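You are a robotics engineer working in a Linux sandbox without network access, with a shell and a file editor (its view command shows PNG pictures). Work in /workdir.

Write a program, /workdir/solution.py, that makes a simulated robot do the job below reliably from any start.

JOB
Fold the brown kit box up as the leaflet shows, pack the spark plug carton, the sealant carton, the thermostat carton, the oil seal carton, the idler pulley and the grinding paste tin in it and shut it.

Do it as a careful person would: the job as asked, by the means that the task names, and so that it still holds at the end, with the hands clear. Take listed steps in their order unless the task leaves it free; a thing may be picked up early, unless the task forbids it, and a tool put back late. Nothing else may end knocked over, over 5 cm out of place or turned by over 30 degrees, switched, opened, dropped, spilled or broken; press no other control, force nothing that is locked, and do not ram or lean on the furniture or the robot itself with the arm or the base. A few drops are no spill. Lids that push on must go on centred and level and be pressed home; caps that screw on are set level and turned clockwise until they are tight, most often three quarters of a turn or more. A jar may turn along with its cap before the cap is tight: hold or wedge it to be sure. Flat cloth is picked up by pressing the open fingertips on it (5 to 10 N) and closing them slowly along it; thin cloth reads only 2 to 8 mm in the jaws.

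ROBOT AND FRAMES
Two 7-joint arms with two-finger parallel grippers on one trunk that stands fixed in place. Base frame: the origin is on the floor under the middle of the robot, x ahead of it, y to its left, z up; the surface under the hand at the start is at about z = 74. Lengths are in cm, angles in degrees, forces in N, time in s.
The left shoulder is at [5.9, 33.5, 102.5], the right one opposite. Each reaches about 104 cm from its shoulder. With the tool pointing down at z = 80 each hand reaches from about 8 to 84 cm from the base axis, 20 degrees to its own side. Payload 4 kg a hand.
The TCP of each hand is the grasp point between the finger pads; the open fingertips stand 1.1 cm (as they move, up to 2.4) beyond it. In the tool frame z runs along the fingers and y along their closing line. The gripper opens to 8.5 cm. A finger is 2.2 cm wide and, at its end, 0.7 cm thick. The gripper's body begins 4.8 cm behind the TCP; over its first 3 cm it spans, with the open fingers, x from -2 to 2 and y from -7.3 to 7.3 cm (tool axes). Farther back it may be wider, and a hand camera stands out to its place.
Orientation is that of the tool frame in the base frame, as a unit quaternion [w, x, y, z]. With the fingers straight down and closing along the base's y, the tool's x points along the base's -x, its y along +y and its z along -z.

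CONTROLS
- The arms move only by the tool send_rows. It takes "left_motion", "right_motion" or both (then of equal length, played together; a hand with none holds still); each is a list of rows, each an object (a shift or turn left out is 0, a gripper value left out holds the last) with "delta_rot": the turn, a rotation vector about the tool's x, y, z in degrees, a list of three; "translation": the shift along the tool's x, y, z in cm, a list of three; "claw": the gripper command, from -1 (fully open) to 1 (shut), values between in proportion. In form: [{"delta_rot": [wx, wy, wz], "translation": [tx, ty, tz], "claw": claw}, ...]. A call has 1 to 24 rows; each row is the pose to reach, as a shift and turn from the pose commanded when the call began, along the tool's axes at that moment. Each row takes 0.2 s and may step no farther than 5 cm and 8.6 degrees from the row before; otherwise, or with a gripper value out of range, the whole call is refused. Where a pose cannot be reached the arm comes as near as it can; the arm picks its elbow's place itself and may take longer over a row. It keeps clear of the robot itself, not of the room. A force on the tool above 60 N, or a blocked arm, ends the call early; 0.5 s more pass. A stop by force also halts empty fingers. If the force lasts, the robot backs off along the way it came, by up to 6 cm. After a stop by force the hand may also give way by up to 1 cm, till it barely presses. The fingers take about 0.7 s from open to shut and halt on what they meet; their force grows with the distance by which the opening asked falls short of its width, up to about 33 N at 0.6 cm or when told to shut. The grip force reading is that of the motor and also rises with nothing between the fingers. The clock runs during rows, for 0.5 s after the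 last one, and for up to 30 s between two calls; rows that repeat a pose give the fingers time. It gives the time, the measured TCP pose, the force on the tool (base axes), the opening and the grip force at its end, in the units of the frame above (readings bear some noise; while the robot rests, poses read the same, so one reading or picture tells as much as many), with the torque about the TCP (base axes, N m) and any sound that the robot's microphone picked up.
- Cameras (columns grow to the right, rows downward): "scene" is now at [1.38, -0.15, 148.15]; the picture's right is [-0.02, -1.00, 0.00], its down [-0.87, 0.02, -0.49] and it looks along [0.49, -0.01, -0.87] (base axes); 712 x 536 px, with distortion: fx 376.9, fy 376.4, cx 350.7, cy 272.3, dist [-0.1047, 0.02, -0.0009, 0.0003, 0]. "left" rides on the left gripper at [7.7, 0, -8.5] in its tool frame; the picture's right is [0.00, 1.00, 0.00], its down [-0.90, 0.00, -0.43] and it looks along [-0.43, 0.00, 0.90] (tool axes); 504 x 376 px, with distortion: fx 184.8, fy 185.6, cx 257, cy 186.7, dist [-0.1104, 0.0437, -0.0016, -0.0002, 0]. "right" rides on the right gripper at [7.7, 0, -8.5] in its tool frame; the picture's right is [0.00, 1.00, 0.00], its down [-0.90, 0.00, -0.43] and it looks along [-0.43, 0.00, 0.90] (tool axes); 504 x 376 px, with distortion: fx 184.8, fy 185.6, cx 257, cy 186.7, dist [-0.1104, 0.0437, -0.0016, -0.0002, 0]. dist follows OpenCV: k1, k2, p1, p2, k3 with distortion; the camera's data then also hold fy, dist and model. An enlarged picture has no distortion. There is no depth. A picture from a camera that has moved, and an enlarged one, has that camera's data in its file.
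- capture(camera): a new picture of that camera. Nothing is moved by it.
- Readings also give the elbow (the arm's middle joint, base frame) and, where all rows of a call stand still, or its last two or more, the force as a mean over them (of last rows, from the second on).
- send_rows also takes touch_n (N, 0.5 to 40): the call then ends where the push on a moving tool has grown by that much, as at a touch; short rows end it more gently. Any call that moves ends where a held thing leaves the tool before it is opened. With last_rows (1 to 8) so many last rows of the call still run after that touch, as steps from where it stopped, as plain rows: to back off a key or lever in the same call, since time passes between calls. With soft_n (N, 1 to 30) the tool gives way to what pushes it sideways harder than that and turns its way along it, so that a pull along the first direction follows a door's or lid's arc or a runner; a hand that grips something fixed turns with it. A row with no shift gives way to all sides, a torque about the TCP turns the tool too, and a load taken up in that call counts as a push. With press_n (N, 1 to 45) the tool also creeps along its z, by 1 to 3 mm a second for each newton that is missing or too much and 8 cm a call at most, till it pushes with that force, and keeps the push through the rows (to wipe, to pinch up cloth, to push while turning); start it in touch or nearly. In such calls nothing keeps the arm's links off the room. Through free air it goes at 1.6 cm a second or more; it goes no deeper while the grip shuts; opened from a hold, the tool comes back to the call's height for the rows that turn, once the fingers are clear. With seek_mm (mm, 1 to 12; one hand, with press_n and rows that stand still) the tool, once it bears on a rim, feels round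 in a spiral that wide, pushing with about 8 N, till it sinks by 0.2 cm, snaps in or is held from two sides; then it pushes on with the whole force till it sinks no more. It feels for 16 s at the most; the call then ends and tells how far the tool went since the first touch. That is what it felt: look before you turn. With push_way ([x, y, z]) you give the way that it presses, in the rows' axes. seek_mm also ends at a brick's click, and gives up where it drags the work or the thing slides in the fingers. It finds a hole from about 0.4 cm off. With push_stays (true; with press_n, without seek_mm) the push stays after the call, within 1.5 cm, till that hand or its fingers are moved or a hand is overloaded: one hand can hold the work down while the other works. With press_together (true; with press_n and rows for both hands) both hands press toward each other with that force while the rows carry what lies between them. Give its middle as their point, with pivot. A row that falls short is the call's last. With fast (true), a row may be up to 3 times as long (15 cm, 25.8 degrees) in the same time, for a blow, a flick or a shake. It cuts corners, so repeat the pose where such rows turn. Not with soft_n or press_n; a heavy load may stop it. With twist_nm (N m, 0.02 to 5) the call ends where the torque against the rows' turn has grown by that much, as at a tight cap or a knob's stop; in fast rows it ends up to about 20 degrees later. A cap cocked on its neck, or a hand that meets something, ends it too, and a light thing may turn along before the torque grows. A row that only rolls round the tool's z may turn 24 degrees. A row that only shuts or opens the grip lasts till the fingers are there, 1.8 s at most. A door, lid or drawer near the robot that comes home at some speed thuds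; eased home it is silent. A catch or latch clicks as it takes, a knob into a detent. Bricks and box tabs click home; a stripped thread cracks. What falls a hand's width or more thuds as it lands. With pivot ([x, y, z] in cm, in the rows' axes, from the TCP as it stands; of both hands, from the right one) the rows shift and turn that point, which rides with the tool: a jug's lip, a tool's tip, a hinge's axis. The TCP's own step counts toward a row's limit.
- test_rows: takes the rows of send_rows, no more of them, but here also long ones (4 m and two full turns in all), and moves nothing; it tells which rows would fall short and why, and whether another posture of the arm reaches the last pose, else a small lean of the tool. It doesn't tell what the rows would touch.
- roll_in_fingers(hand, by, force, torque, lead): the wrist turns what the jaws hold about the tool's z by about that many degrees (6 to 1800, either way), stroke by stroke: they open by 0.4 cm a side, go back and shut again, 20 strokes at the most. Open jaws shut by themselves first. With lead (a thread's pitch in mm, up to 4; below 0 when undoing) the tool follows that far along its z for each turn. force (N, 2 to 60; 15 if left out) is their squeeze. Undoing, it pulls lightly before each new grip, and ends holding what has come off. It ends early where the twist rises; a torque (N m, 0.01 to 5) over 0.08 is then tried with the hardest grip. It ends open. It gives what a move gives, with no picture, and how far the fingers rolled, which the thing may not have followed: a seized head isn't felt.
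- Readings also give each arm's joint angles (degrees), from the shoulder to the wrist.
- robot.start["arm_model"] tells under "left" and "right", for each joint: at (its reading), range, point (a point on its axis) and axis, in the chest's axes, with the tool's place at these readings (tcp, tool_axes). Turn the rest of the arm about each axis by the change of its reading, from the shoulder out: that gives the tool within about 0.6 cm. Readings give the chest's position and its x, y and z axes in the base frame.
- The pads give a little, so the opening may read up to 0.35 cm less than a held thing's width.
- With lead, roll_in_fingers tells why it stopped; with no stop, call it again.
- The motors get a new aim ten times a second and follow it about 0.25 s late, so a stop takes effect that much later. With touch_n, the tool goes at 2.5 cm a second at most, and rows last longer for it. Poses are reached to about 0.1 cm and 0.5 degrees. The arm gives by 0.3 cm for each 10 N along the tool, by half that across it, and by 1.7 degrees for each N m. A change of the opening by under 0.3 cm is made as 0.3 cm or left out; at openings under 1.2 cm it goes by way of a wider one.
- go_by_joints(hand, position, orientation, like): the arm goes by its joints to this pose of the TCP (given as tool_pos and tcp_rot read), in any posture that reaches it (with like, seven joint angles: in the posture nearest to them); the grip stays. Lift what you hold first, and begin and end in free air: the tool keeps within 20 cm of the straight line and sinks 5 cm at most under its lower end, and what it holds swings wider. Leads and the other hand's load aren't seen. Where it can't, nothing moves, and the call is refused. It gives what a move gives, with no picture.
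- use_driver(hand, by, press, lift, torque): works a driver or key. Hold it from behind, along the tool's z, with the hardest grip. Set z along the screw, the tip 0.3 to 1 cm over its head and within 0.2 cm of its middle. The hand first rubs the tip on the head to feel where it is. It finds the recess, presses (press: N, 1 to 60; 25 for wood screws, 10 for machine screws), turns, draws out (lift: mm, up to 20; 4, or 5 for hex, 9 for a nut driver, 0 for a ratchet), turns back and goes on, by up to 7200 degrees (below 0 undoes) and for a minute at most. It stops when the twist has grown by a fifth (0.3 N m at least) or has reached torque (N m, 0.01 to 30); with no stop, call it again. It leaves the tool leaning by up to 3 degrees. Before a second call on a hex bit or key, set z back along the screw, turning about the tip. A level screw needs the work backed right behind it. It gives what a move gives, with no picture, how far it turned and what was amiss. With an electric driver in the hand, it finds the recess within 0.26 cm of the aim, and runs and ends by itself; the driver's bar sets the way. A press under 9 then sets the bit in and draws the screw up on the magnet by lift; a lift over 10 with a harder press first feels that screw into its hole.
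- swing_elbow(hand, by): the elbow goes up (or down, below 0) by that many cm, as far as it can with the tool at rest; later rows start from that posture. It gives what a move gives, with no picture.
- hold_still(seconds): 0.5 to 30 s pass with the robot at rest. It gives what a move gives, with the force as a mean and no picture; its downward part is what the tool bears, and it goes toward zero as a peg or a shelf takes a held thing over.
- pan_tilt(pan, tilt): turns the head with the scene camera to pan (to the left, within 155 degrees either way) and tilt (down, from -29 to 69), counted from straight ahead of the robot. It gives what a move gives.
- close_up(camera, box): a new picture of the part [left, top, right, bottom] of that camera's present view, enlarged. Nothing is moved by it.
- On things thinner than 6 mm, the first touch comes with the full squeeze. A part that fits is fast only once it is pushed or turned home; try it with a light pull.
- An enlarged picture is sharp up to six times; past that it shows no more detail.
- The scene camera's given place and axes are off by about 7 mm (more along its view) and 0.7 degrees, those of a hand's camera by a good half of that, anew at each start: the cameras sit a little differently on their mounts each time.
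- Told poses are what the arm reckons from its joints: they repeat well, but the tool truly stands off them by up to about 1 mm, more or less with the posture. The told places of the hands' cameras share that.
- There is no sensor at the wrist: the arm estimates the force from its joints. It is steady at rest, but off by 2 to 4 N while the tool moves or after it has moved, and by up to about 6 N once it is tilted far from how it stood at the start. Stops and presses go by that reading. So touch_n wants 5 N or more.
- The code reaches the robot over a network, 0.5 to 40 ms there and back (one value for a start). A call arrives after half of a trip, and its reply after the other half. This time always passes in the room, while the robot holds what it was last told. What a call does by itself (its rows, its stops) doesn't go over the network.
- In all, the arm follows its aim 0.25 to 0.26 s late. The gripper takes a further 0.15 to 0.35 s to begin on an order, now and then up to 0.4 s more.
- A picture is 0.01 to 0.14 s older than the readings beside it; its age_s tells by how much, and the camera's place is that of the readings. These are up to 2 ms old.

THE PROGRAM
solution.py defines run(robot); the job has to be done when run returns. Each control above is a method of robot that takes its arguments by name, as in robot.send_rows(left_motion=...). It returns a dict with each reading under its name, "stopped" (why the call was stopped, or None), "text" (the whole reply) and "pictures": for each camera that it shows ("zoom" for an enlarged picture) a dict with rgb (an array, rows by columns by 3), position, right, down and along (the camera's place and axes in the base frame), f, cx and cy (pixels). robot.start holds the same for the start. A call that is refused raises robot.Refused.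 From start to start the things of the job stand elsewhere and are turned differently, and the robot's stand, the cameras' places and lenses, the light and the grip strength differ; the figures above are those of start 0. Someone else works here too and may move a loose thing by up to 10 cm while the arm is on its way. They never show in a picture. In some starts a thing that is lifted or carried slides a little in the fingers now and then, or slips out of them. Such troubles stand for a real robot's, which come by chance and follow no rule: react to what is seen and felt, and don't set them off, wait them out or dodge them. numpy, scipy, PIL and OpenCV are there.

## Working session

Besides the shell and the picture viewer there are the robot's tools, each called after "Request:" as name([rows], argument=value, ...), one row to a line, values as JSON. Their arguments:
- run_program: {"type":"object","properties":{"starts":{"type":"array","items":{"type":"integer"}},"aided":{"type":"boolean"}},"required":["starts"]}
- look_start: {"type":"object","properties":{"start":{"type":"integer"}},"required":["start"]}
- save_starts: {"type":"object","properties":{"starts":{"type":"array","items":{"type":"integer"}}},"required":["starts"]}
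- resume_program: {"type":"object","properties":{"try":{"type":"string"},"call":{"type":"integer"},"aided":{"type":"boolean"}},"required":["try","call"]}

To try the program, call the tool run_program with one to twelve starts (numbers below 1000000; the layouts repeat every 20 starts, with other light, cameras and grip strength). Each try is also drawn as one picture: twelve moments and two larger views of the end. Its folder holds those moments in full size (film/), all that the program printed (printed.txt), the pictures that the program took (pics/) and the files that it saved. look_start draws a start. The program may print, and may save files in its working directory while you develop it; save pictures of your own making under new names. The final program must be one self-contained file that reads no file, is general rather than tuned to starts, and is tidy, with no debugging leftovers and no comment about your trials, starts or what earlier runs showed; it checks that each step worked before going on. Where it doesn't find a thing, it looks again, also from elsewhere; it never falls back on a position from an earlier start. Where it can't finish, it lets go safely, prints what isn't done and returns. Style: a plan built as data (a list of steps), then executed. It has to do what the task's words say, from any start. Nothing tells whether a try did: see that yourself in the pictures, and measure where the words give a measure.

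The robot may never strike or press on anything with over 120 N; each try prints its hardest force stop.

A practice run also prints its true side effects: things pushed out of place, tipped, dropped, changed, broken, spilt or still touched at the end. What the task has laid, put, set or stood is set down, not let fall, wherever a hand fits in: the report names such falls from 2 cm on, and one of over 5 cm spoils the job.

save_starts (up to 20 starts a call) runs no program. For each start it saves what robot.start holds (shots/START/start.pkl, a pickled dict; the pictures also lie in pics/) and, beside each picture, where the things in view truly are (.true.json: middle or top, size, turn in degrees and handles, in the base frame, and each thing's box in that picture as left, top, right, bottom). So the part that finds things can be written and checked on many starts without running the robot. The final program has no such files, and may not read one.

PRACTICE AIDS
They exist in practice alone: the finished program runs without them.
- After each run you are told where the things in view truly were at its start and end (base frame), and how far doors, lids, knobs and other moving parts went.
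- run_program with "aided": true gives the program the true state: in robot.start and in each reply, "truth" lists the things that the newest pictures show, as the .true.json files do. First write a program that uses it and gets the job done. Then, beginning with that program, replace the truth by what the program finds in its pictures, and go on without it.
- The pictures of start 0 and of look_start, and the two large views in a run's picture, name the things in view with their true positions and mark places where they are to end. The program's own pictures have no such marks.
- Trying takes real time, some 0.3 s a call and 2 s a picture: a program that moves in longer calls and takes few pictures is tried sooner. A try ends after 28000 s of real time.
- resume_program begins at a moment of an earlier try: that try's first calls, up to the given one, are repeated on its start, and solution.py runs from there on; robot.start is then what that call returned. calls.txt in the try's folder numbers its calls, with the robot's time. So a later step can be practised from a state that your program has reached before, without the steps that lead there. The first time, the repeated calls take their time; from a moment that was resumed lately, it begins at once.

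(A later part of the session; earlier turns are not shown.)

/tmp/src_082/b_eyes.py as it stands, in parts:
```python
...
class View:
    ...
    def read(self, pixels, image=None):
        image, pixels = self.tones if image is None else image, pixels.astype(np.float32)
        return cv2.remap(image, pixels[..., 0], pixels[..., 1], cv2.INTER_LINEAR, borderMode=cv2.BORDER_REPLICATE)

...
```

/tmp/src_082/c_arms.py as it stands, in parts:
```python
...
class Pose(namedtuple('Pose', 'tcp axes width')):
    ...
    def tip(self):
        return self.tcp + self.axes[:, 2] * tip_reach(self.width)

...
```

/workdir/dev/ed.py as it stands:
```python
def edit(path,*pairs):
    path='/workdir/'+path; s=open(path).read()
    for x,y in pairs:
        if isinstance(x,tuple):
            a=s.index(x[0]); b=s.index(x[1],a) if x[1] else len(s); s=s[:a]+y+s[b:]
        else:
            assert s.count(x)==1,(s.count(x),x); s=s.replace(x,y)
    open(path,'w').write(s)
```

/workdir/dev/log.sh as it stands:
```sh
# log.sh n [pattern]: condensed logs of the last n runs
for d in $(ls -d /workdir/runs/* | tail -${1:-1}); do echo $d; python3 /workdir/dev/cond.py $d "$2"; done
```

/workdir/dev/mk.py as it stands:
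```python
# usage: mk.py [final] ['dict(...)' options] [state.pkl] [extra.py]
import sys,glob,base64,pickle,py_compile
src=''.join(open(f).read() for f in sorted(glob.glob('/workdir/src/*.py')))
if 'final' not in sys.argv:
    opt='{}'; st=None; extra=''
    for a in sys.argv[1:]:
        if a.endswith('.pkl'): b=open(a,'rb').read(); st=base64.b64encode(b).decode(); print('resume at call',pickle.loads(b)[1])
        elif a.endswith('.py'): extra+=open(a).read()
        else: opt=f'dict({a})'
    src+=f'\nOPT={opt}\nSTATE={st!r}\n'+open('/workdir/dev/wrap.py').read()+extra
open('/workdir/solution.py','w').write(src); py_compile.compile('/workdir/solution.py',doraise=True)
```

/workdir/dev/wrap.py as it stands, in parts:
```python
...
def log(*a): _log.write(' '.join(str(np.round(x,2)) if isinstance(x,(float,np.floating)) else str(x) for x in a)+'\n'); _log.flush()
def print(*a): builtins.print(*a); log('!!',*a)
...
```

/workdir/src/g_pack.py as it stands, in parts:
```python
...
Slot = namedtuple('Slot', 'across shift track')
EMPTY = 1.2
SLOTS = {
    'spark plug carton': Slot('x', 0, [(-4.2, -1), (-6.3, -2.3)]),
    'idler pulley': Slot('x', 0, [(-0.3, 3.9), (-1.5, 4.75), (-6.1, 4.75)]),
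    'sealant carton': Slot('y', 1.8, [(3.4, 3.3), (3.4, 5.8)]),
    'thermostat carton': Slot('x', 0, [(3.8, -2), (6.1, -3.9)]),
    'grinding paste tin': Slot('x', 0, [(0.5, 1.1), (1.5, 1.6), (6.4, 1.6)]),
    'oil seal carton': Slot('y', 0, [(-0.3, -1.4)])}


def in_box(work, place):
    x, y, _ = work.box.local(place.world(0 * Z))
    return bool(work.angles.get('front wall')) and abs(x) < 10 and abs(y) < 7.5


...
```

```bash
cd /workdir; cp -r src /tmp/src_082; bash dev/log.sh 12 | cut -c1-600
```

```text
/workdir/runs/082_start178
#0 err [-0.02 -0.05 -0.  ] #1 #2 [8 spa 0.65 67.,23.4]... [8 idl 0.45 81.3,-49.5]. #3 #4.. #5 #6 [15 spa 0.66 67.2,24.9]... [15 idl 0.45 81.3,-49.5]. #7 #8 #9 #10 #11 #12 #13 #14 #15 #16 #17 #18 #19... #20... #21... #22... #23... #24.. #25...... #26 92.3>92.0
END 644.2 FW=90 wt=81 iw=98 lid=92 flap=88 nwing=90 nfe=90 ffe=90
/workdir/runs/082_start179
#0 err [-0.03 -0.05 -0.23] #1 #2...... #3 #4.. #5 #6...... #7 #8 #9 #10 #11 #12 #13 #14 #15 #16 #17 #18 #19... #20... #21... #22... #23... #24.
    286 593s |r tip[-1.4 -7.7  9.2] F[-1. -1.  2.] w3.60 stopped in row 16 (right hand): the held thing left the tool; the commanded pose is now th
!! pack the oil seal carton: stopped in row 16 (right hand): the held thing left the tool; the commanded pose is now the measured one.... #25...... #26 93.9>92.0
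END 670.8 FW=90 wt=81 iw=98 lid=94 flap=86 nwing=92 nfe=90 ffe=90
/workdir/runs/082_start180
#0 err [-0.01  0.08  0.52] #1 #2...... #3 #4 #5 #6...... #7 #8 #9 #10 #11 #12 #13 #14 #15 #16 #17 #18 #19... #20... #21... #22.
    230 489s |r tip[ 11.4 -16.5   9. ] F[-1.  1. -1.] w0.08 stopped in row 10 (right hand): the held thing left the tool; the commanded pose is now th
!! pack the thermostat carton: stopped in row 10 (right hand): the held thing left the tool; the commanded pose is now the measured one..... #23... #24.. #25 [86 spa 0.62 -6.4,-2.5]..... #26 93.6>90.5
END 636.6 FW=90 wt=88 iw=91 lid=94 flap=86 nfe=90 fwing=92 ffe=90
/workdir/runs/082_start181
#0 err [ 0.09  0.04 -0.11] #1 #2.... [8 idl 0.60 71.5,-40.9]. #3 #4.... #5 #6.... [17 idl 0.59 71.5,-40.9]. #7 #8 #9 #10 #11 #12 #13 #14 #15 #16 #17 #18 #19... #20... #21... #22... #23... #24.. #25...... #26 93.4>90.5
END 659.5 FW=90 wt=86 iw=93 lid=93 flap=86 nfe=90 fwing=91 ffe=90
/workdir/runs/082_start182
#0 err [ 0.05 -0.06  0.1 ] #1 #2.... [8 idl 0.59 58.9,-38.2]. #3 #4 #5 #6.... [13 idl 0.59 58.9,-38.2]. #7 #8 #9 #10 #11 #12 #13 #14 #15 #16 #17 #18 #19... #20... #21... #22... #23... #24.. #25 [82 spa 0.66 -6.4,-2.6]..... #26 93.2>92.0
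END 601.2 FW=90 wt=82 iw=97 lid=93 flap=87 nfe=90 fwing=92 ffe=90
/workdir/runs/082_start183
#0 err [-0.02 -0.11 -0.36] #1 #2.... [8 idl 0.63 63.6,-58.1]. #3 #4.. #5 #6.... [15 idl 0.64 63.6,-58.1]. #7 #8 #9 #10 #11 #12 #13 #14 #15 #16 #17 #18 #19... #20... #21... #22... #23... #24.. #25...... #26 93.4>92.0
END 642.8 FW=90 wt=83 iw=97 lid=93 flap=86 nfe=90 fwing=90 ffe=90
/workdir/runs/082_start184
#0 err [ 0.04 -0.   -0.26] jm (1, 'r7') F 3.71 #1 #2...... #3 #4.... #5 #6...... #7.. #8 #9 #10 #11 #12 #13 #14 #15 #16 #17 #18 #19... #20... #21... #22... #23... #24.. #25...... #26 93.2>90.5
END 682.0 FW=90 wt=84 iw=95 lid=93 flap=87 nfe=90 fwing=92 ffe=90
/workdir/runs/082_start185
#0 err [-0.06  0.04 -0.08] jm (1, 'r7') F 2.2 #1 #2. [8 sea NO 0.30 ] [10 sea NO 0.29 ]. [8 the 0.75 56.1,-52.4 e[-0.1, 0.1, 6.0]]. [8 idl 0.57 68.6,-46.5]. #3 #4 #5 #6. [15 sea NO 0.30 54.5,24.1] [17 sea NO 0.30 54.5,24.1]. [15 the 0.75 56.1,-52.4 e[-0.1, 0.1, 6.0]]. [15 idl 0.57 68.7,-46.5]. #7 #8 #9 #10 #11 #12 #13 #14 #15 #16 #17 #18 #19... #20... #21... #22... #23... #24.. #25...... #26 93.2>92.0
END 636.1 FW=90 wt=82 iw=98 lid=93 flap=87 nfe=90 fwing=91 ffe=90
/workdir/runs/082_start186
#0 err [ 0.06  0.03 -0.03] #1 #2.... [8 idl 0.52 82.6,-51.1]. #3 #4 #5 #6.... [13 idl 0.52 82.6,-51.1]. #7 #8 #9 #10 #11 #12 #13 #14 #15 #16 #17 #18 #19... #20... #21... #22... #23... #24.. #25 [82 spa 0.66 -6.3,-2.4]..... #26 94.0>92.0
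END 621.1 FW=90 wt=81 iw=98 lid=94 flap=86 nfe=90 fw=90 ffe=90
/workdir/runs/082_start187
#0 err [0.03 0.01 0.5 ] #1 #2.... [8 idl 0.56 71.7,-32.]. #3 #4 #5 #6.... [13 idl 0.56 71.7,-32.]. #7 #8 #9 #10 #11 #12 #13 #14 #15 #16 #17 #18 #19.
    166 385s |l tip[-4.1 -1.   1.6] F[-0. -1. -1.] w4.61 stopped in row 5 (left hand): the force on the tool changed by as much as was asked; the c. [52 spa 0.66 -6.3,-2.4] #20... #21... #22... #23... #24.
    277 562s |r tip[  9.4 -17.2   9. ] F[ 1. -1.  0.] w2.99 stopped in row 11 (right hand): the held thing left the tool; the commanded pose is now th
!! pack the oil seal carton: stopped in row 11 (right hand): the held thing left the tool; the commanded pose is now the measured one.... #25 [86 spa 0.63 -6.3,-2.4]..... #26 92.1>90.5
END 639.7 FW=90 wt=85 iw=94 lid=92 flap=88 nfe=90 fwing=92 ffe=90
/workdir/runs/082_start188
#0 err [-0.09  0.04  0.03] #1 #2. [8 sea 0.63 82.1,26.1].. [8 idl 0.59 72.8,-37.5]. #3 #4 #5 #6. [13 sea 0.63 82.1,26.1].. [13 idl 0.58 72.8,-37.5]. #7 #8 #9 #10 #11 #12 #13 #14 #15 #16 #17 #18 #19... #20... #21.. [64 sea 0.65 3.1,5.8] #22.
!! pack the thermostat carton: the thermostat carton is not in the fingers..... #23... #24.. #25...... #26 92.7>92.0
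END 631.6 FW=90 wt=83 iw=96 lid=93 flap=87 nfe=90 fwing=91 ffe=90
/workdir/runs/082_start195
#0 err [-0.02 -0.03  0.11] #1 #2 [8 spa 0.61 83.3,25.1]..... #3 #4 #5 #6 [13 spa 0.61 83.3,25.1]..... #7 #8 #9 #10 #11 #12 #13 #14 #15 #16 #17 #18 #19.
    164 394s |l tip[-4.2 -1.1  1.6] F[0. 0. 0.] w4.89 stopped in row 5 (left hand): the force on the tool changed by as much as was asked; the c.. #20... #21... #22... #23... #24.. #25...... #26 93.9>92.0
END 632.1 FW=90 wt=83 iw=96 lid=94 flap=86 nw=90 nfe=90 ffe=90
```

```bash
cd /workdir; sed -n '/^#24/,/^#26/p' runs/082_start179/log.txt | grep -v "look " | cut -c1-150; python3 - <<'EOF'
import glob,re
# where and when natural slips happened
for f in sorted(glob.glob('/workdir/runs/0[678]?_start1??/log.txt')):
    L=open(f).read().split('\n')
    if any('INJECT' in l or 'injected' in l for l in L): continue
    for i,l in enumerate(L):
        if l.startswith('!!') and 'held thing' in l:
            j=max(k for k in range(i) if 'stopped in row' in L[k]); m=re.search(r'\|(\w) tip(\[.*?\]).*row (\d+)',L[j]); print(f[14:26],l[3:30],m.groups())
EOF
```

```text
#24 pack the oil seal carton call 279 t=582
    part 79 oil sea True score 0.79 at [ 46.4 -56.5] err [-0.2 -0.   0. ] z0.9 tilt 0
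      held 284 [-0.  -0.2  0.3] yaw 0 tilt 0 w7.44 [-2. -0.  2.]
      held 285 [-0.1 -0.  -0.3] yaw 0 tilt 0 w4.71 [-2. -1.  2.]
    286 593s FW=90 wt=81 iw=98 flap=68 nw=89 nfe=90 fw=89 ffe=90 |r tip[-1.4 -7.7  9.2] F[-1. -1.  2.] w3.60 stopped in row 16 (right hand): the held 
      held 286 [ 1.4 -4.5  8.3] yaw 8 tilt 0 w3.60 [-1. -1.  2.]
!! pack the oil seal carton: stopped in row 16 (right hand): the held thing left the tool; the commanded pose is now the measured one
    part 81 oil sea True score 0.76 at [ 49.8 -27.2] err [-0.2  0.  -1. ] z0.9 tilt 0
    part 82 oil sea True score 0.81 at [ 49.8 -27.3] err [-0.2 -0.1  1. ] z0.9 tilt 0
    part 83 oil sea True score 0.81 at [ 49.9 -27.3] err [-0.1 -0.1  1. ] z0.9 tilt 0
      held 299 [-0.1 -0.1  0.3] yaw -1 tilt 0 w7.41 [-2. -1.  2.]
      held 300 [-0.1 -0.  -0.3] yaw 0 tilt 0 w4.71 [-2. -0.  2.]
      held 301 [-0.  -0.  -0.3] yaw 0 tilt 0 w4.71 [-2. -2.  0.]
      held 302 [-0.1  0.  -0.3] yaw 0 tilt 0 w4.71 [-2. -1.  2.]
      held 303 [0. 0. 5.] yaw 0 tilt 0 w6.21 [-1. -0. -0.]
    part 86 oil sea True score 0.78 at [-0.5 -1.5] err [-0.3 -0.1  0. ] z1.2 tilt 0
#25 see that all is packed call 308 t=635
    part 88 spark p True score 0.68 at [-6.6 -2.1] err [-0.3  0.1  0. ] z1.5 tilt 0
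    part 88 idler p True score 0.80 at [-6.2  4.8] err [-0.1 -0.   0. ] z1.5 tilt 0
    part 88 sealant True score 0.72 at [3.4 5.7] err [-0.1 -0.1  0. ] z1.4 tilt 0
    part 88 thermos True score 0.70 at [ 5.9 -4. ] err [-0.1 -0.2 -1. ] z1.7 tilt 0
    part 88 grindin True score 0.78 at [6.3 1.6] err [-0.2 -0.1  0. ] z1.5 tilt 0
    part 88 oil sea True score 0.79 at [-0.5 -1.5] err [-0.2 -0.1  0. ] z1.2 tilt 0
#26 shut the lid call 312 t=642
062_start123 pack the oil seal carton: s ('r', '[ 15.9 -30.3   9.1]', '5')
062_start126 pack the oil seal carton: s ('r', '[ -2.8 -19.6   9. ]', '9')
065_start131 pack the idler pulley: stop ('r', '[-13.1 -18.3   8.9]', '6')
065_start132 pack the spark plug carton: ('l', '[20.6 51.3 10.6]', '5')
065_start134 clear the way: stopped in r ('l', '[-4.5 38.2  9.1]', '5')
067_start142 pack the thermostat carton: ('r', '[  4.9 -23.3   9. ]', '5')
067_start144 pack the idler pulley: stop ('r', '[  3.8 -28.1   9. ]', '6')
067_start146 pack the thermostat carton: ('r', '[ -1.2 -26.9   9.2]', '8')
075_start158 pack the thermostat carton: ('r', '[  2.8 -23.2   9.1]', '10')
075_start163 clear the way: stopped in r ('l', '[16.4 39.6  9.1]', '5')
076_start158 pack the thermostat carton: ('r', '[  2.7 -23.3   9.1]', '10')
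080_start168 pack the spark plug carton: ('l', '[-6.2 39.7 13.4]', '6')
080_start172 pack the thermostat carton: ('r', '[ 16.8 -23.2   9. ]', '5')
080_start174 pack the sealant carton: st ('l', '[27.6 21.4 11.4]', '5')
080_start174 pack the thermostat carton: ('r', '[  0.5 -23.7   9.2]', '6')
082_start179 pack the oil seal carton: s ('r', '[-1.4 -7.7  9.2]', '16')
082_start180 pack the thermostat carton: ('r', '[ 11.4 -16.5   9. ]', '10')
082_start187 pack the oil seal carton: s ('r', '[  9.4 -17.2   9. ]', '11')
```

```bash
cd /workdir; python3 dev/mk.py final; wc solution.py; awk 'length>120{print FILENAME": "FNR": "length}' src/*.py; python3 -m pyflakes solution.py 2>&1 | head; python3 - <<'EOF'
import ast,re,collections
s=open('/workdir/solution.py').read(); t=ast.parse(s)
names=[n.name for n in ast.walk(t) if isinstance(n,(ast.FunctionDef,ast.ClassDef))]
for n in t.body:
    if isinstance(n,ast.Assign):
        names+=[x.id for tt in n.targets for x in ast.walk(tt) if isinstance(x,ast.Name)]
    if isinstance(n,(ast.Import,ast.ImportFrom)): names+=[a.asname or a.name for a in n.names]
print([n for n in names if len(re.findall(r'\b'+n+r'\b',s))<2])
# unused locals / args
for f in ast.walk(t):
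    if isinstance(f,ast.FunctionDef):
        st={x.id for x in ast.walk(f) if isinstance(x,ast.Name) and isinstance(x.ctx,ast.Store)}|{a.arg for a in f.args.args}
        ld={x.id for x in ast.walk(f) if isinstance(x,ast.Name) and isinstance(x.ctx,ast.Load)}
        if st-ld-{'_','self'}: print(f.name,st-ld-{'_','self'})
print([f.name for f in t.body if isinstance(f,ast.FunctionDef) and not ast.get_docstring(f)])
EOF
```

```text
 1673 10080 79994 solution.py
src/f_fold.py: 43: 123
src/f_fold.py: 46: 125
src/f_fold.py: 135: 123
src/f_fold.py: 208: 128
src/f_fold.py: 229: 125
src/f_fold.py: 233: 123
src/g_right.py: 23: 126
python3.13: No module named pyflakes
[]
['vec', 'unit', 'cos', 'sin', 'turn', 'heading', 'wrapped', 'mirrored', 'level_grid', 'warmth', 'greenness', 'rim_errors', 'tip_at', 'hand_points', 'in_reach', 'at', 'own_side', 'leaflet_risk', 'wall_risk', 'in_the_way', 'holding', 'raise_side_wall', 'close_front', 'fold_wing', 'fold_flap', 'in_box', 'hover', 'nearer_hand', 'let_go', 'check_contents', 'pack_the_rest', 'attempt', 'run']
```

View /workdir/runs/082_start179/film.png

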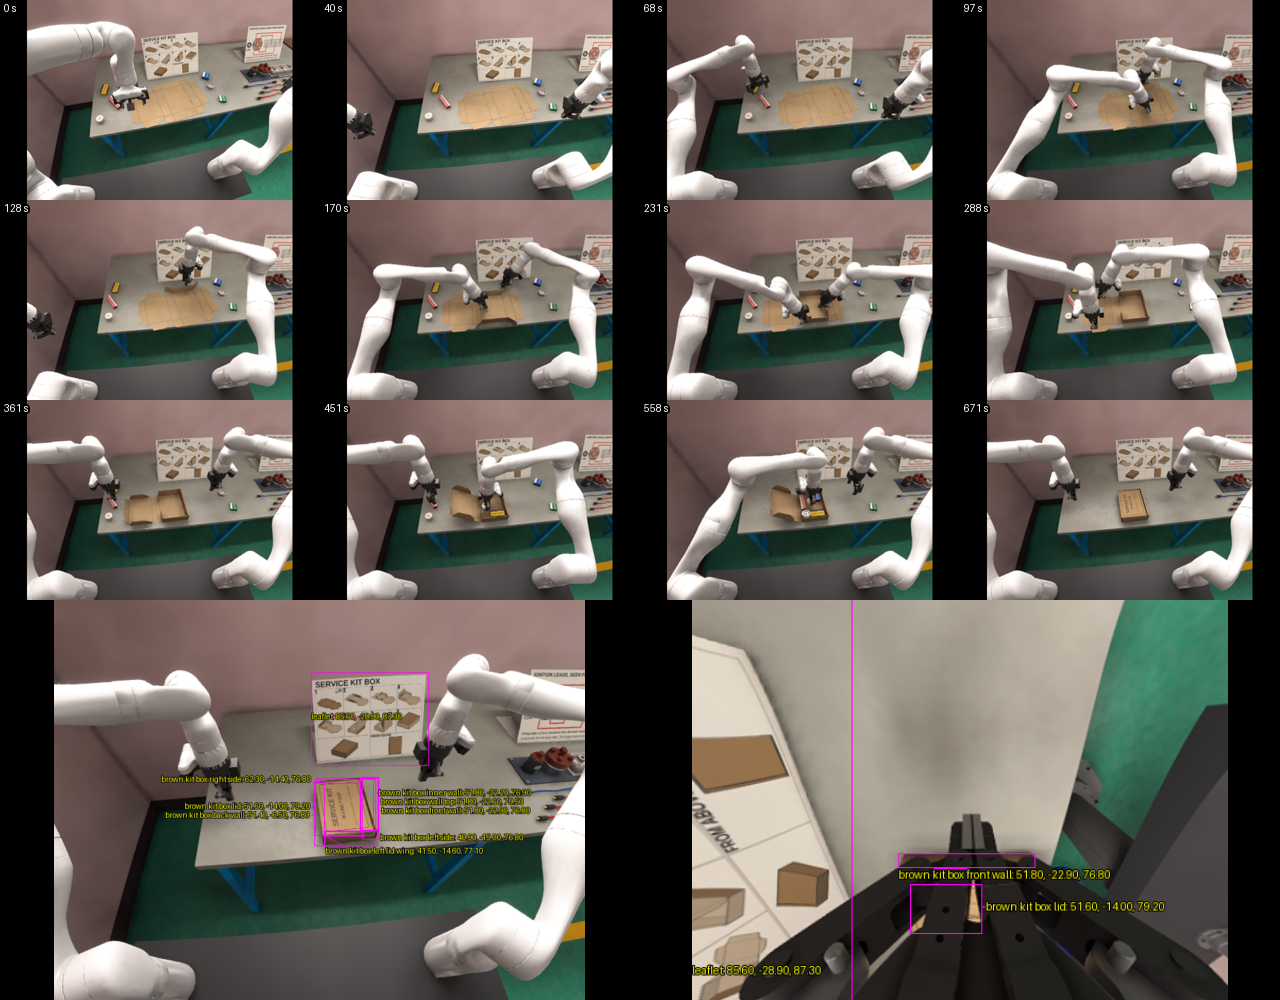

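```bash
cd /workdir; ls runs/002_start0/pics | head -20; ls pics start0/pics | head -20
```

```text
000_left.json
000_left.png
000_right.json
000_right.png
000_scene.json
000_scene.png
001_zoom.json
001_zoom.png
002_zoom.json
002_zoom.png
003_zoom.json
003_zoom.png
004_zoom.json
004_zoom.png
005_zoom.json
005_zoom.png
006_zoom.json
006_zoom.png
007_zoom.json
007_zoom.png
pics:
all0.png
all1.png
rect.png
t.png
t1.png
tops.png

start0/pics:
000_left.json
000_left.png
000_right.json
000_right.png
000_scene.json
000_scene.png
```

View /workdir/runs/002_start0/pics/001_zoom.png

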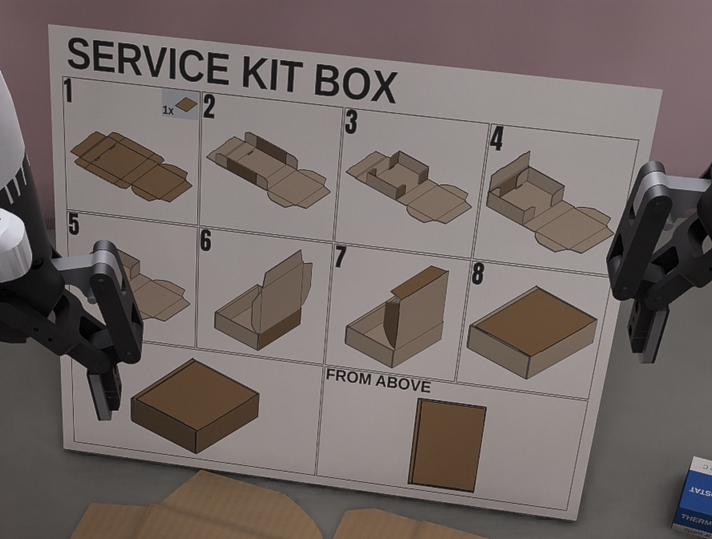

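```bash
cd /workdir; cp -r src dev/src_082; cp solution.py dev/final_082.py; cat > /tmp/e.py <<'EOF'
import sys; sys.path.insert(0,'/workdir/dev')
from ed import edit
edit('src/g_pack.py',
(("SLOTS = {","\n\n\ndef in_box"),"""SLOTS = {
    'spark plug carton': Slot('x', 0, [(-4.2, 1), (-6.3, 2.95)]),
    'sealant carton': Slot('y', 1.8, [(3.4, 3.3), (3.4, 5.85)]),
    'thermostat carton': Slot('x', 0, [(3.8, -1), (6.1, 1.45)]),
    'oil seal carton': Slot('x', 0, [(0, -3.4), (0.4, -4.25), (6.4, -4.25)]),
    'idler pulley': Slot('x', 0, [(-1.2, -3.6), (-2.2, -4.1), (-6.1, -4.1)]),
    'grinding paste tin': Slot('y', 0, [(-0.3, -0.6)])}"""))
EOF
python3 /tmp/e.py; python3 dev/mk.py "save=1" runs/082_start195/state19.pkl
```

```text
resume at call 155
```

```bash
cd /workdir; ls; ls src dev; wc -l src/*; cat src/a_base.py src/h_run.py
```

```text
__pycache__
dev
pics
runs
shots
solution.py
src
start0
dev:
arm_const.py
cond.py
dry.py
e1.py
e10.py
e11.py
e12.py
e13.py
e14.py
e15.py
e16.py
e17.py
e2.py
e3.py
e4.py
e5.py
e6.py
e7.py
e8.py
e9.py
ed.py
fake.py
final_066.py
final_082.py
home.py
job0.py
job1.py
lib.py
log.sh
mk.py
mk.sh
off.py
pack.py
pack2.py
pack3.py
show.py
src_082
t1.py
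t10.py
t11.py
t12.py
t2.py
t3.py
t4.py
t5.py
t5s.py
t6.py
t7.py
t8.py
t9.py
tops.py
tum.sh
tv.py
tv2.py
tv3.py
wrap.py
x_drop.py
x_latch.py

src:
a_base.py
b_eyes.py
c_arms.py
d_work.py
e_ready.py
f_fold.py
g_pack.py
g_right.py
h_run.py
  164 src/a_base.py
  380 src/b_eyes.py
  212 src/c_arms.py
  138 src/d_work.py
  163 src/e_ready.py
  239 src/f_fold.py
  218 src/g_pack.py
   78 src/g_right.py
   81 src/h_run.py
 1673 total
"""Fold the flat kit box into a tray, pack the six parts in it and shut the lid.

Lengths are in cm and angles in degrees. The box frame has its origin on the table under the
middle of the box's floor, with y toward the lid and x along the front wall, away from the robot.
"""
import re
from collections import Counter, namedtuple
from contextlib import suppress
from functools import cached_property, lru_cache, partial
from itertools import product, repeat

import cv2
import numpy as np
from scipy.optimize import least_squares
from scipy.spatial import cKDTree
from scipy.spatial.transform import Rotation

X, Y, Z = np.eye(3)
TABLE = 74.0
HANDS = ('left', 'right')
OTHER = {'left': 'right', 'right': 'left'}
SIDE = {'left': 1, 'right': -1}


class Trouble(Exception):
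    """A step did not go as it should."""


# ---------------------------------------------------------------- geometry

def vec(*parts):
    return np.array(parts, float)


def unit(v):
    return v / np.maximum(np.linalg.norm(v, axis=-1, keepdims=True), 1e-12)


def cos(angle):
    return np.cos(np.radians(angle))


def sin(angle):
    return np.sin(np.radians(angle))


def turn(axis, angle):
    return Rotation.from_rotvec(unit(axis) * np.radians(angle)).as_matrix()


def heading(v):
    return np.degrees(np.arctan2(v[1], v[0]))


def wrapped(angle, period=360):
    return (angle + period / 2) % period - period / 2


def upright(camera_side, toward=None, lean=0):
    """Tool axes with the fingers down, the hand camera on one side and the wrist leant over."""
    axes = np.stack([camera_side, np.cross(-Z, camera_side), -Z], 1)
    return axes if toward is None else turn(np.cross(Z, toward), lean) @ axes


class Place(namedtuple('Place', 'x y yaw')):
    """A frame that lies on the table."""

    def axes(self):
        return turn(Z, self.yaw)

    def world(self, points):
        return np.asarray(points, float) @ self.axes().T + vec(self.x, self.y, TABLE)

    def local(self, points):
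        return (np.asarray(points, float) - vec(self.x, self.y, TABLE)) @ self.axes()

    def away(self, other):
        return np.hypot(self.x - other.x, self.y - other.y)


def along_outline(corners, step):
    """Points along a closed polygon and the outward normal at each."""
    corners = np.asarray(corners, float)
    ends = np.roll(corners, -1, 0)
    sense = np.sign(np.sum(corners[:, 0] * ends[:, 1] - corners[:, 1] * ends[:, 0]))
    points, normals = [], []
    for a, b in zip(corners, ends):
        n = max(1, int(np.linalg.norm(b - a) / step))
        points += [a + (b - a) * (i + 0.5) / n for i in range(n)]
        normals += [sense * unit(vec(b[1] - a[1], a[0] - b[0]))] * n
    return np.array(points), np.array(normals)


# ---------------------------------------------------------------- the box and the parts

CARD = 0.3
Panel = namedtuple('Panel', 'parent hinge out outline')
Part = namedtuple('Part', 'length width height colour band marks likeness')


def mirrored(half):
    return half + [(-x, y) for x, y in half[::-1]]


def flat_blank():
    """The panels as they lie flat: each with a point of its hinge and the way out from it."""
    panels = {
        'floor': Panel(None, (0, 0), (0, 0), mirrored([(10.65, -8.15), (10.65, 8.15)])),
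        'front wall': Panel('floor', (0, -8.15), (0, -1), mirrored([(10.8, -8.15), (10.8, -13.46)])),
        'wall top': Panel('front wall', (0, -13.46), (0, -1), mirrored([(10.5, -13.46), (10.5, -14.13)])),
        'inner wall': Panel('wall top', (0, -14.13), (0, -1), mirrored(
            [(10.45, -14.13), (10.15, -19.33), (7.8, -19.33), (7.7, -19.6), (4.1, -19.6), (4.0, -19.33)])),
        'back wall': Panel('floor', (0, 8.15), (0, 1), mirrored([(10.75, 8.15), (10.75, 13.48)])),
        'lid': Panel('back wall', (0, 13.48), (0, 1), mirrored([(10.25, 13.48), (10.25, 28.76)])),
        'flap': Panel('lid', (0, 28.7), (0, 1), mirrored([(9.85, 28.7), (8.6, 33.33)]))}
    ear = [(15.84, 7.83), (15.84, 11.8), (14.82, 13.86), (10.95, 13.86), (10.95, 7.83)]
    wing = [(10.2, 14.05), (11.1, 14.3), (12.05, 14.88), (12.93, 15.85), (13.75, 17.13), (14.75, 19),
            (14.75, 26.45), (10.2, 28.2)]
    for name, s in (('near', -1), ('far', 1)):
        wall = [(s * 10.65, -7.83), (s * 16.03, -7.83), (s * 16.03, 7.83), (s * 10.65, 7.83)]
        panels[name + ' wall'] = Panel('floor', (s * 10.65, 0), (s, 0), wall)
        panels[name + ' wing'] = Panel('lid', (s * 10.2, 23), (s, 0), [(s * x, y) for x, y in wing])
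        for end, t in (('front', -1), ('back', 1)):
            panels[f'{name} {end} ear'] = Panel(
                name + ' wall', (s * 13, t * 7.83), (0, t), [(s * x, t * y) for x, y in ear])
    return panels


PANELS = flat_blank()
WHITE, DARK, STEEL, BROWN = (1.65, 1.65, 1.65), (0.48, 0.48, 0.48), (1.25, 1.25, 1.32), (1.09, 0.92, 0.74)
# Colours are multiples of the table's grey. A carton has a band along one side and a line of
# print; a round part has rings, each given by its radius. A match needs the likeness to count.
PARTS = {
    'spark plug carton': Part(8.8, 4.6, 2.4, (1.65, 1.4, 0.42), DARK, {0.5: (1.25, 1.08, 0.42)}, 0.52),
    'sealant carton': Part(11.8, 2.8, 2.2, (1.35, 0.5, 0.48), WHITE, {0.5: (1.55, 0.95, 0.95)}, 0.56),
    'thermostat carton': Part(5.4, 5.4, 2.8, (0.42, 0.72, 1.3), WHITE, {0.3: (0.8, 1.0, 1.45)}, 0.56),
    'oil seal carton': Part(4.8, 4.8, 1.8, (0.48, 0.88, 0.65), WHITE, {0.35: (0.95, 1.2, 1.08)}, 0.62),
    'idler pulley': Part(5.2, 5.2, 2.4, STEEL, None, {2.05: (0.85, 0.36, 0.36), 1.45: STEEL, 0.55: DARK}, 0.42),
    'grinding paste tin': Part(4.6, 4.6, 2.5, WHITE, None, {1.6: (1.35, 1.22, 1.22)}, 0.55)}


def folded(name, points, angles, z=CARD / 2):
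    """Where points of a flat panel are, in the box frame, with the hinges at these angles."""
    points = np.c_[np.asarray(points, float), np.broadcast_to(z, len(points))]
    while PANELS[name].parent:
        panel = PANELS[name]
        if angles.get(name):
            hinge = vec(*panel.hinge, CARD / 2)
            points = (points - hinge) @ turn(np.cross(vec(*panel.out, 0), Z), angles[name]).T + hinge
        name = panel.parent
    return points


def footprint(name, step=0.8):
    """Points round the rim of a part, in its own frame."""
    part = PARTS[name]
    if part.band is None:
        around = np.arange(0, 360, 20)
        return np.c_[cos(around), sin(around), 0 * around] * part.width / 2
    a, b = part.length / 2, part.width / 2
    corners = [(a, b), (-a, b), (-a, -b), (a, -b)]
    rim = np.r_[along_outline(corners, step)[0], corners]
    return np.c_[rim, np.zeros(len(rim))]


# ---------------------------------------------------------------- the plan

# A step that fails is tried again after its repairs.
Step = namedtuple('Step', 'name skill arguments repairs', defaults=[(), ()])
TRIES = 6
FAULTS = (Trouble, ValueError, IndexError, cv2.error)
PLAN_ANEW = (find_things, choose_station, clear_the_way)
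BRING_BACK = (find_things, partial(clear_the_way, slack=0.7), partial(move_blank, slack=1.8))
PLAN = [
    Step('find the blank', find_blank),
    Step('find the table edge and the leaflet', find_surroundings),
    Step('find the parts', find_things),
    Step('choose where to fold', choose_station),
    Step('clear the way', clear_the_way),
    Step('raise the first side wall', raise_side_wall, (True,), PLAN_ANEW),
    Step('find the parts again', find_things),
    Step('clear the way again', clear_the_way),
    Step('move the blank', move_blank, (), (find_things, clear_the_way)),
    Step('raise the second side wall', raise_side_wall, (False,), BRING_BACK),
    Step('fold the far front ear in', fold_ear, ('right', 1), BRING_BACK),
    Step('fold the near front ear in', fold_ear, ('right', -1), BRING_BACK),
    Step('fold the far back ear in', fold_ear, ('left', 1), BRING_BACK),
    Step('fold the near back ear in', fold_ear, ('left', -1), BRING_BACK),
    Step('roll the front wall over the ears', close_front, (), BRING_BACK),
    Step('fold the near wing', fold_wing, (-1,), BRING_BACK),
    Step('fold the far wing', fold_wing, (1,), BRING_BACK),
    Step('fold the flap', fold_flap, (), BRING_BACK),
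    Step('raise the lid', raise_lid, (), BRING_BACK),
    *(Step(f'pack the {name}', pack, (name,)) for name in SLOTS),
    Step('see that all is packed', check_contents, (), (pack_the_rest,)),
    Step('shut the lid', shut_lid)]


def recover(work):
    """Put back what is still held, let go of the card, and bring the hands clear."""
    arms = work.arms
    arms.call('hold_still', seconds=1)
    arms.settle(*HANDS)
    if work.held:
        (name, hand, start), work.held = work.held, None
        pose = arms.measured(hand)
        gripped, lifted = pose.width > EMPTY and arms.aims[hand].width == SHUT, pose.tcp[2] > start.tcp[2] + 1
        work.fumbled[name] += 1
        work.suspect = (name, gripped and not lifted)
        if gripped and lifted:
            work.travel({hand: start.shifted(3.5 * Z)})
            arms.lower(hand, start, 3)
        work.parts[name] = Place(*arms.measured(hand).tip()[:2], 0)
    for hand in HANDS:
        pose = arms.measured(hand)
        if pose.width > 0.12:
            pose = pose.opened(min(WIDE, pose.width + 1.5))
        arms.move({hand: [pose] * 3 + [pose.shifted(Z * max(0, TABLE + 12 - pose.tip()[2]))]})
    if work.box:
        work.stand_aside(*HANDS)


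def attempt(work, step):
    for repairs in [()] + [step.repairs] * (TRIES - 1):
        try:
            for skill in (turn_wrists, right_part, *repairs):
                skill(work)
            step.skill(work, *step.arguments)
            return True
        except FAULTS as fault:
            print(f'{step.name}: {fault}')
        try:
            recover(work)
        except FAULTS as fault:
            print(f'clearing the hands: {fault}')
    return False


def run(robot):
    work = Work(robot)
    for number, step in enumerate(PLAN):
        if not attempt(work, step):
            print('Not done:', '; '.join(left.name for left in PLAN[number:]))
            return
    print('The box is folded, packed and shut.')
```

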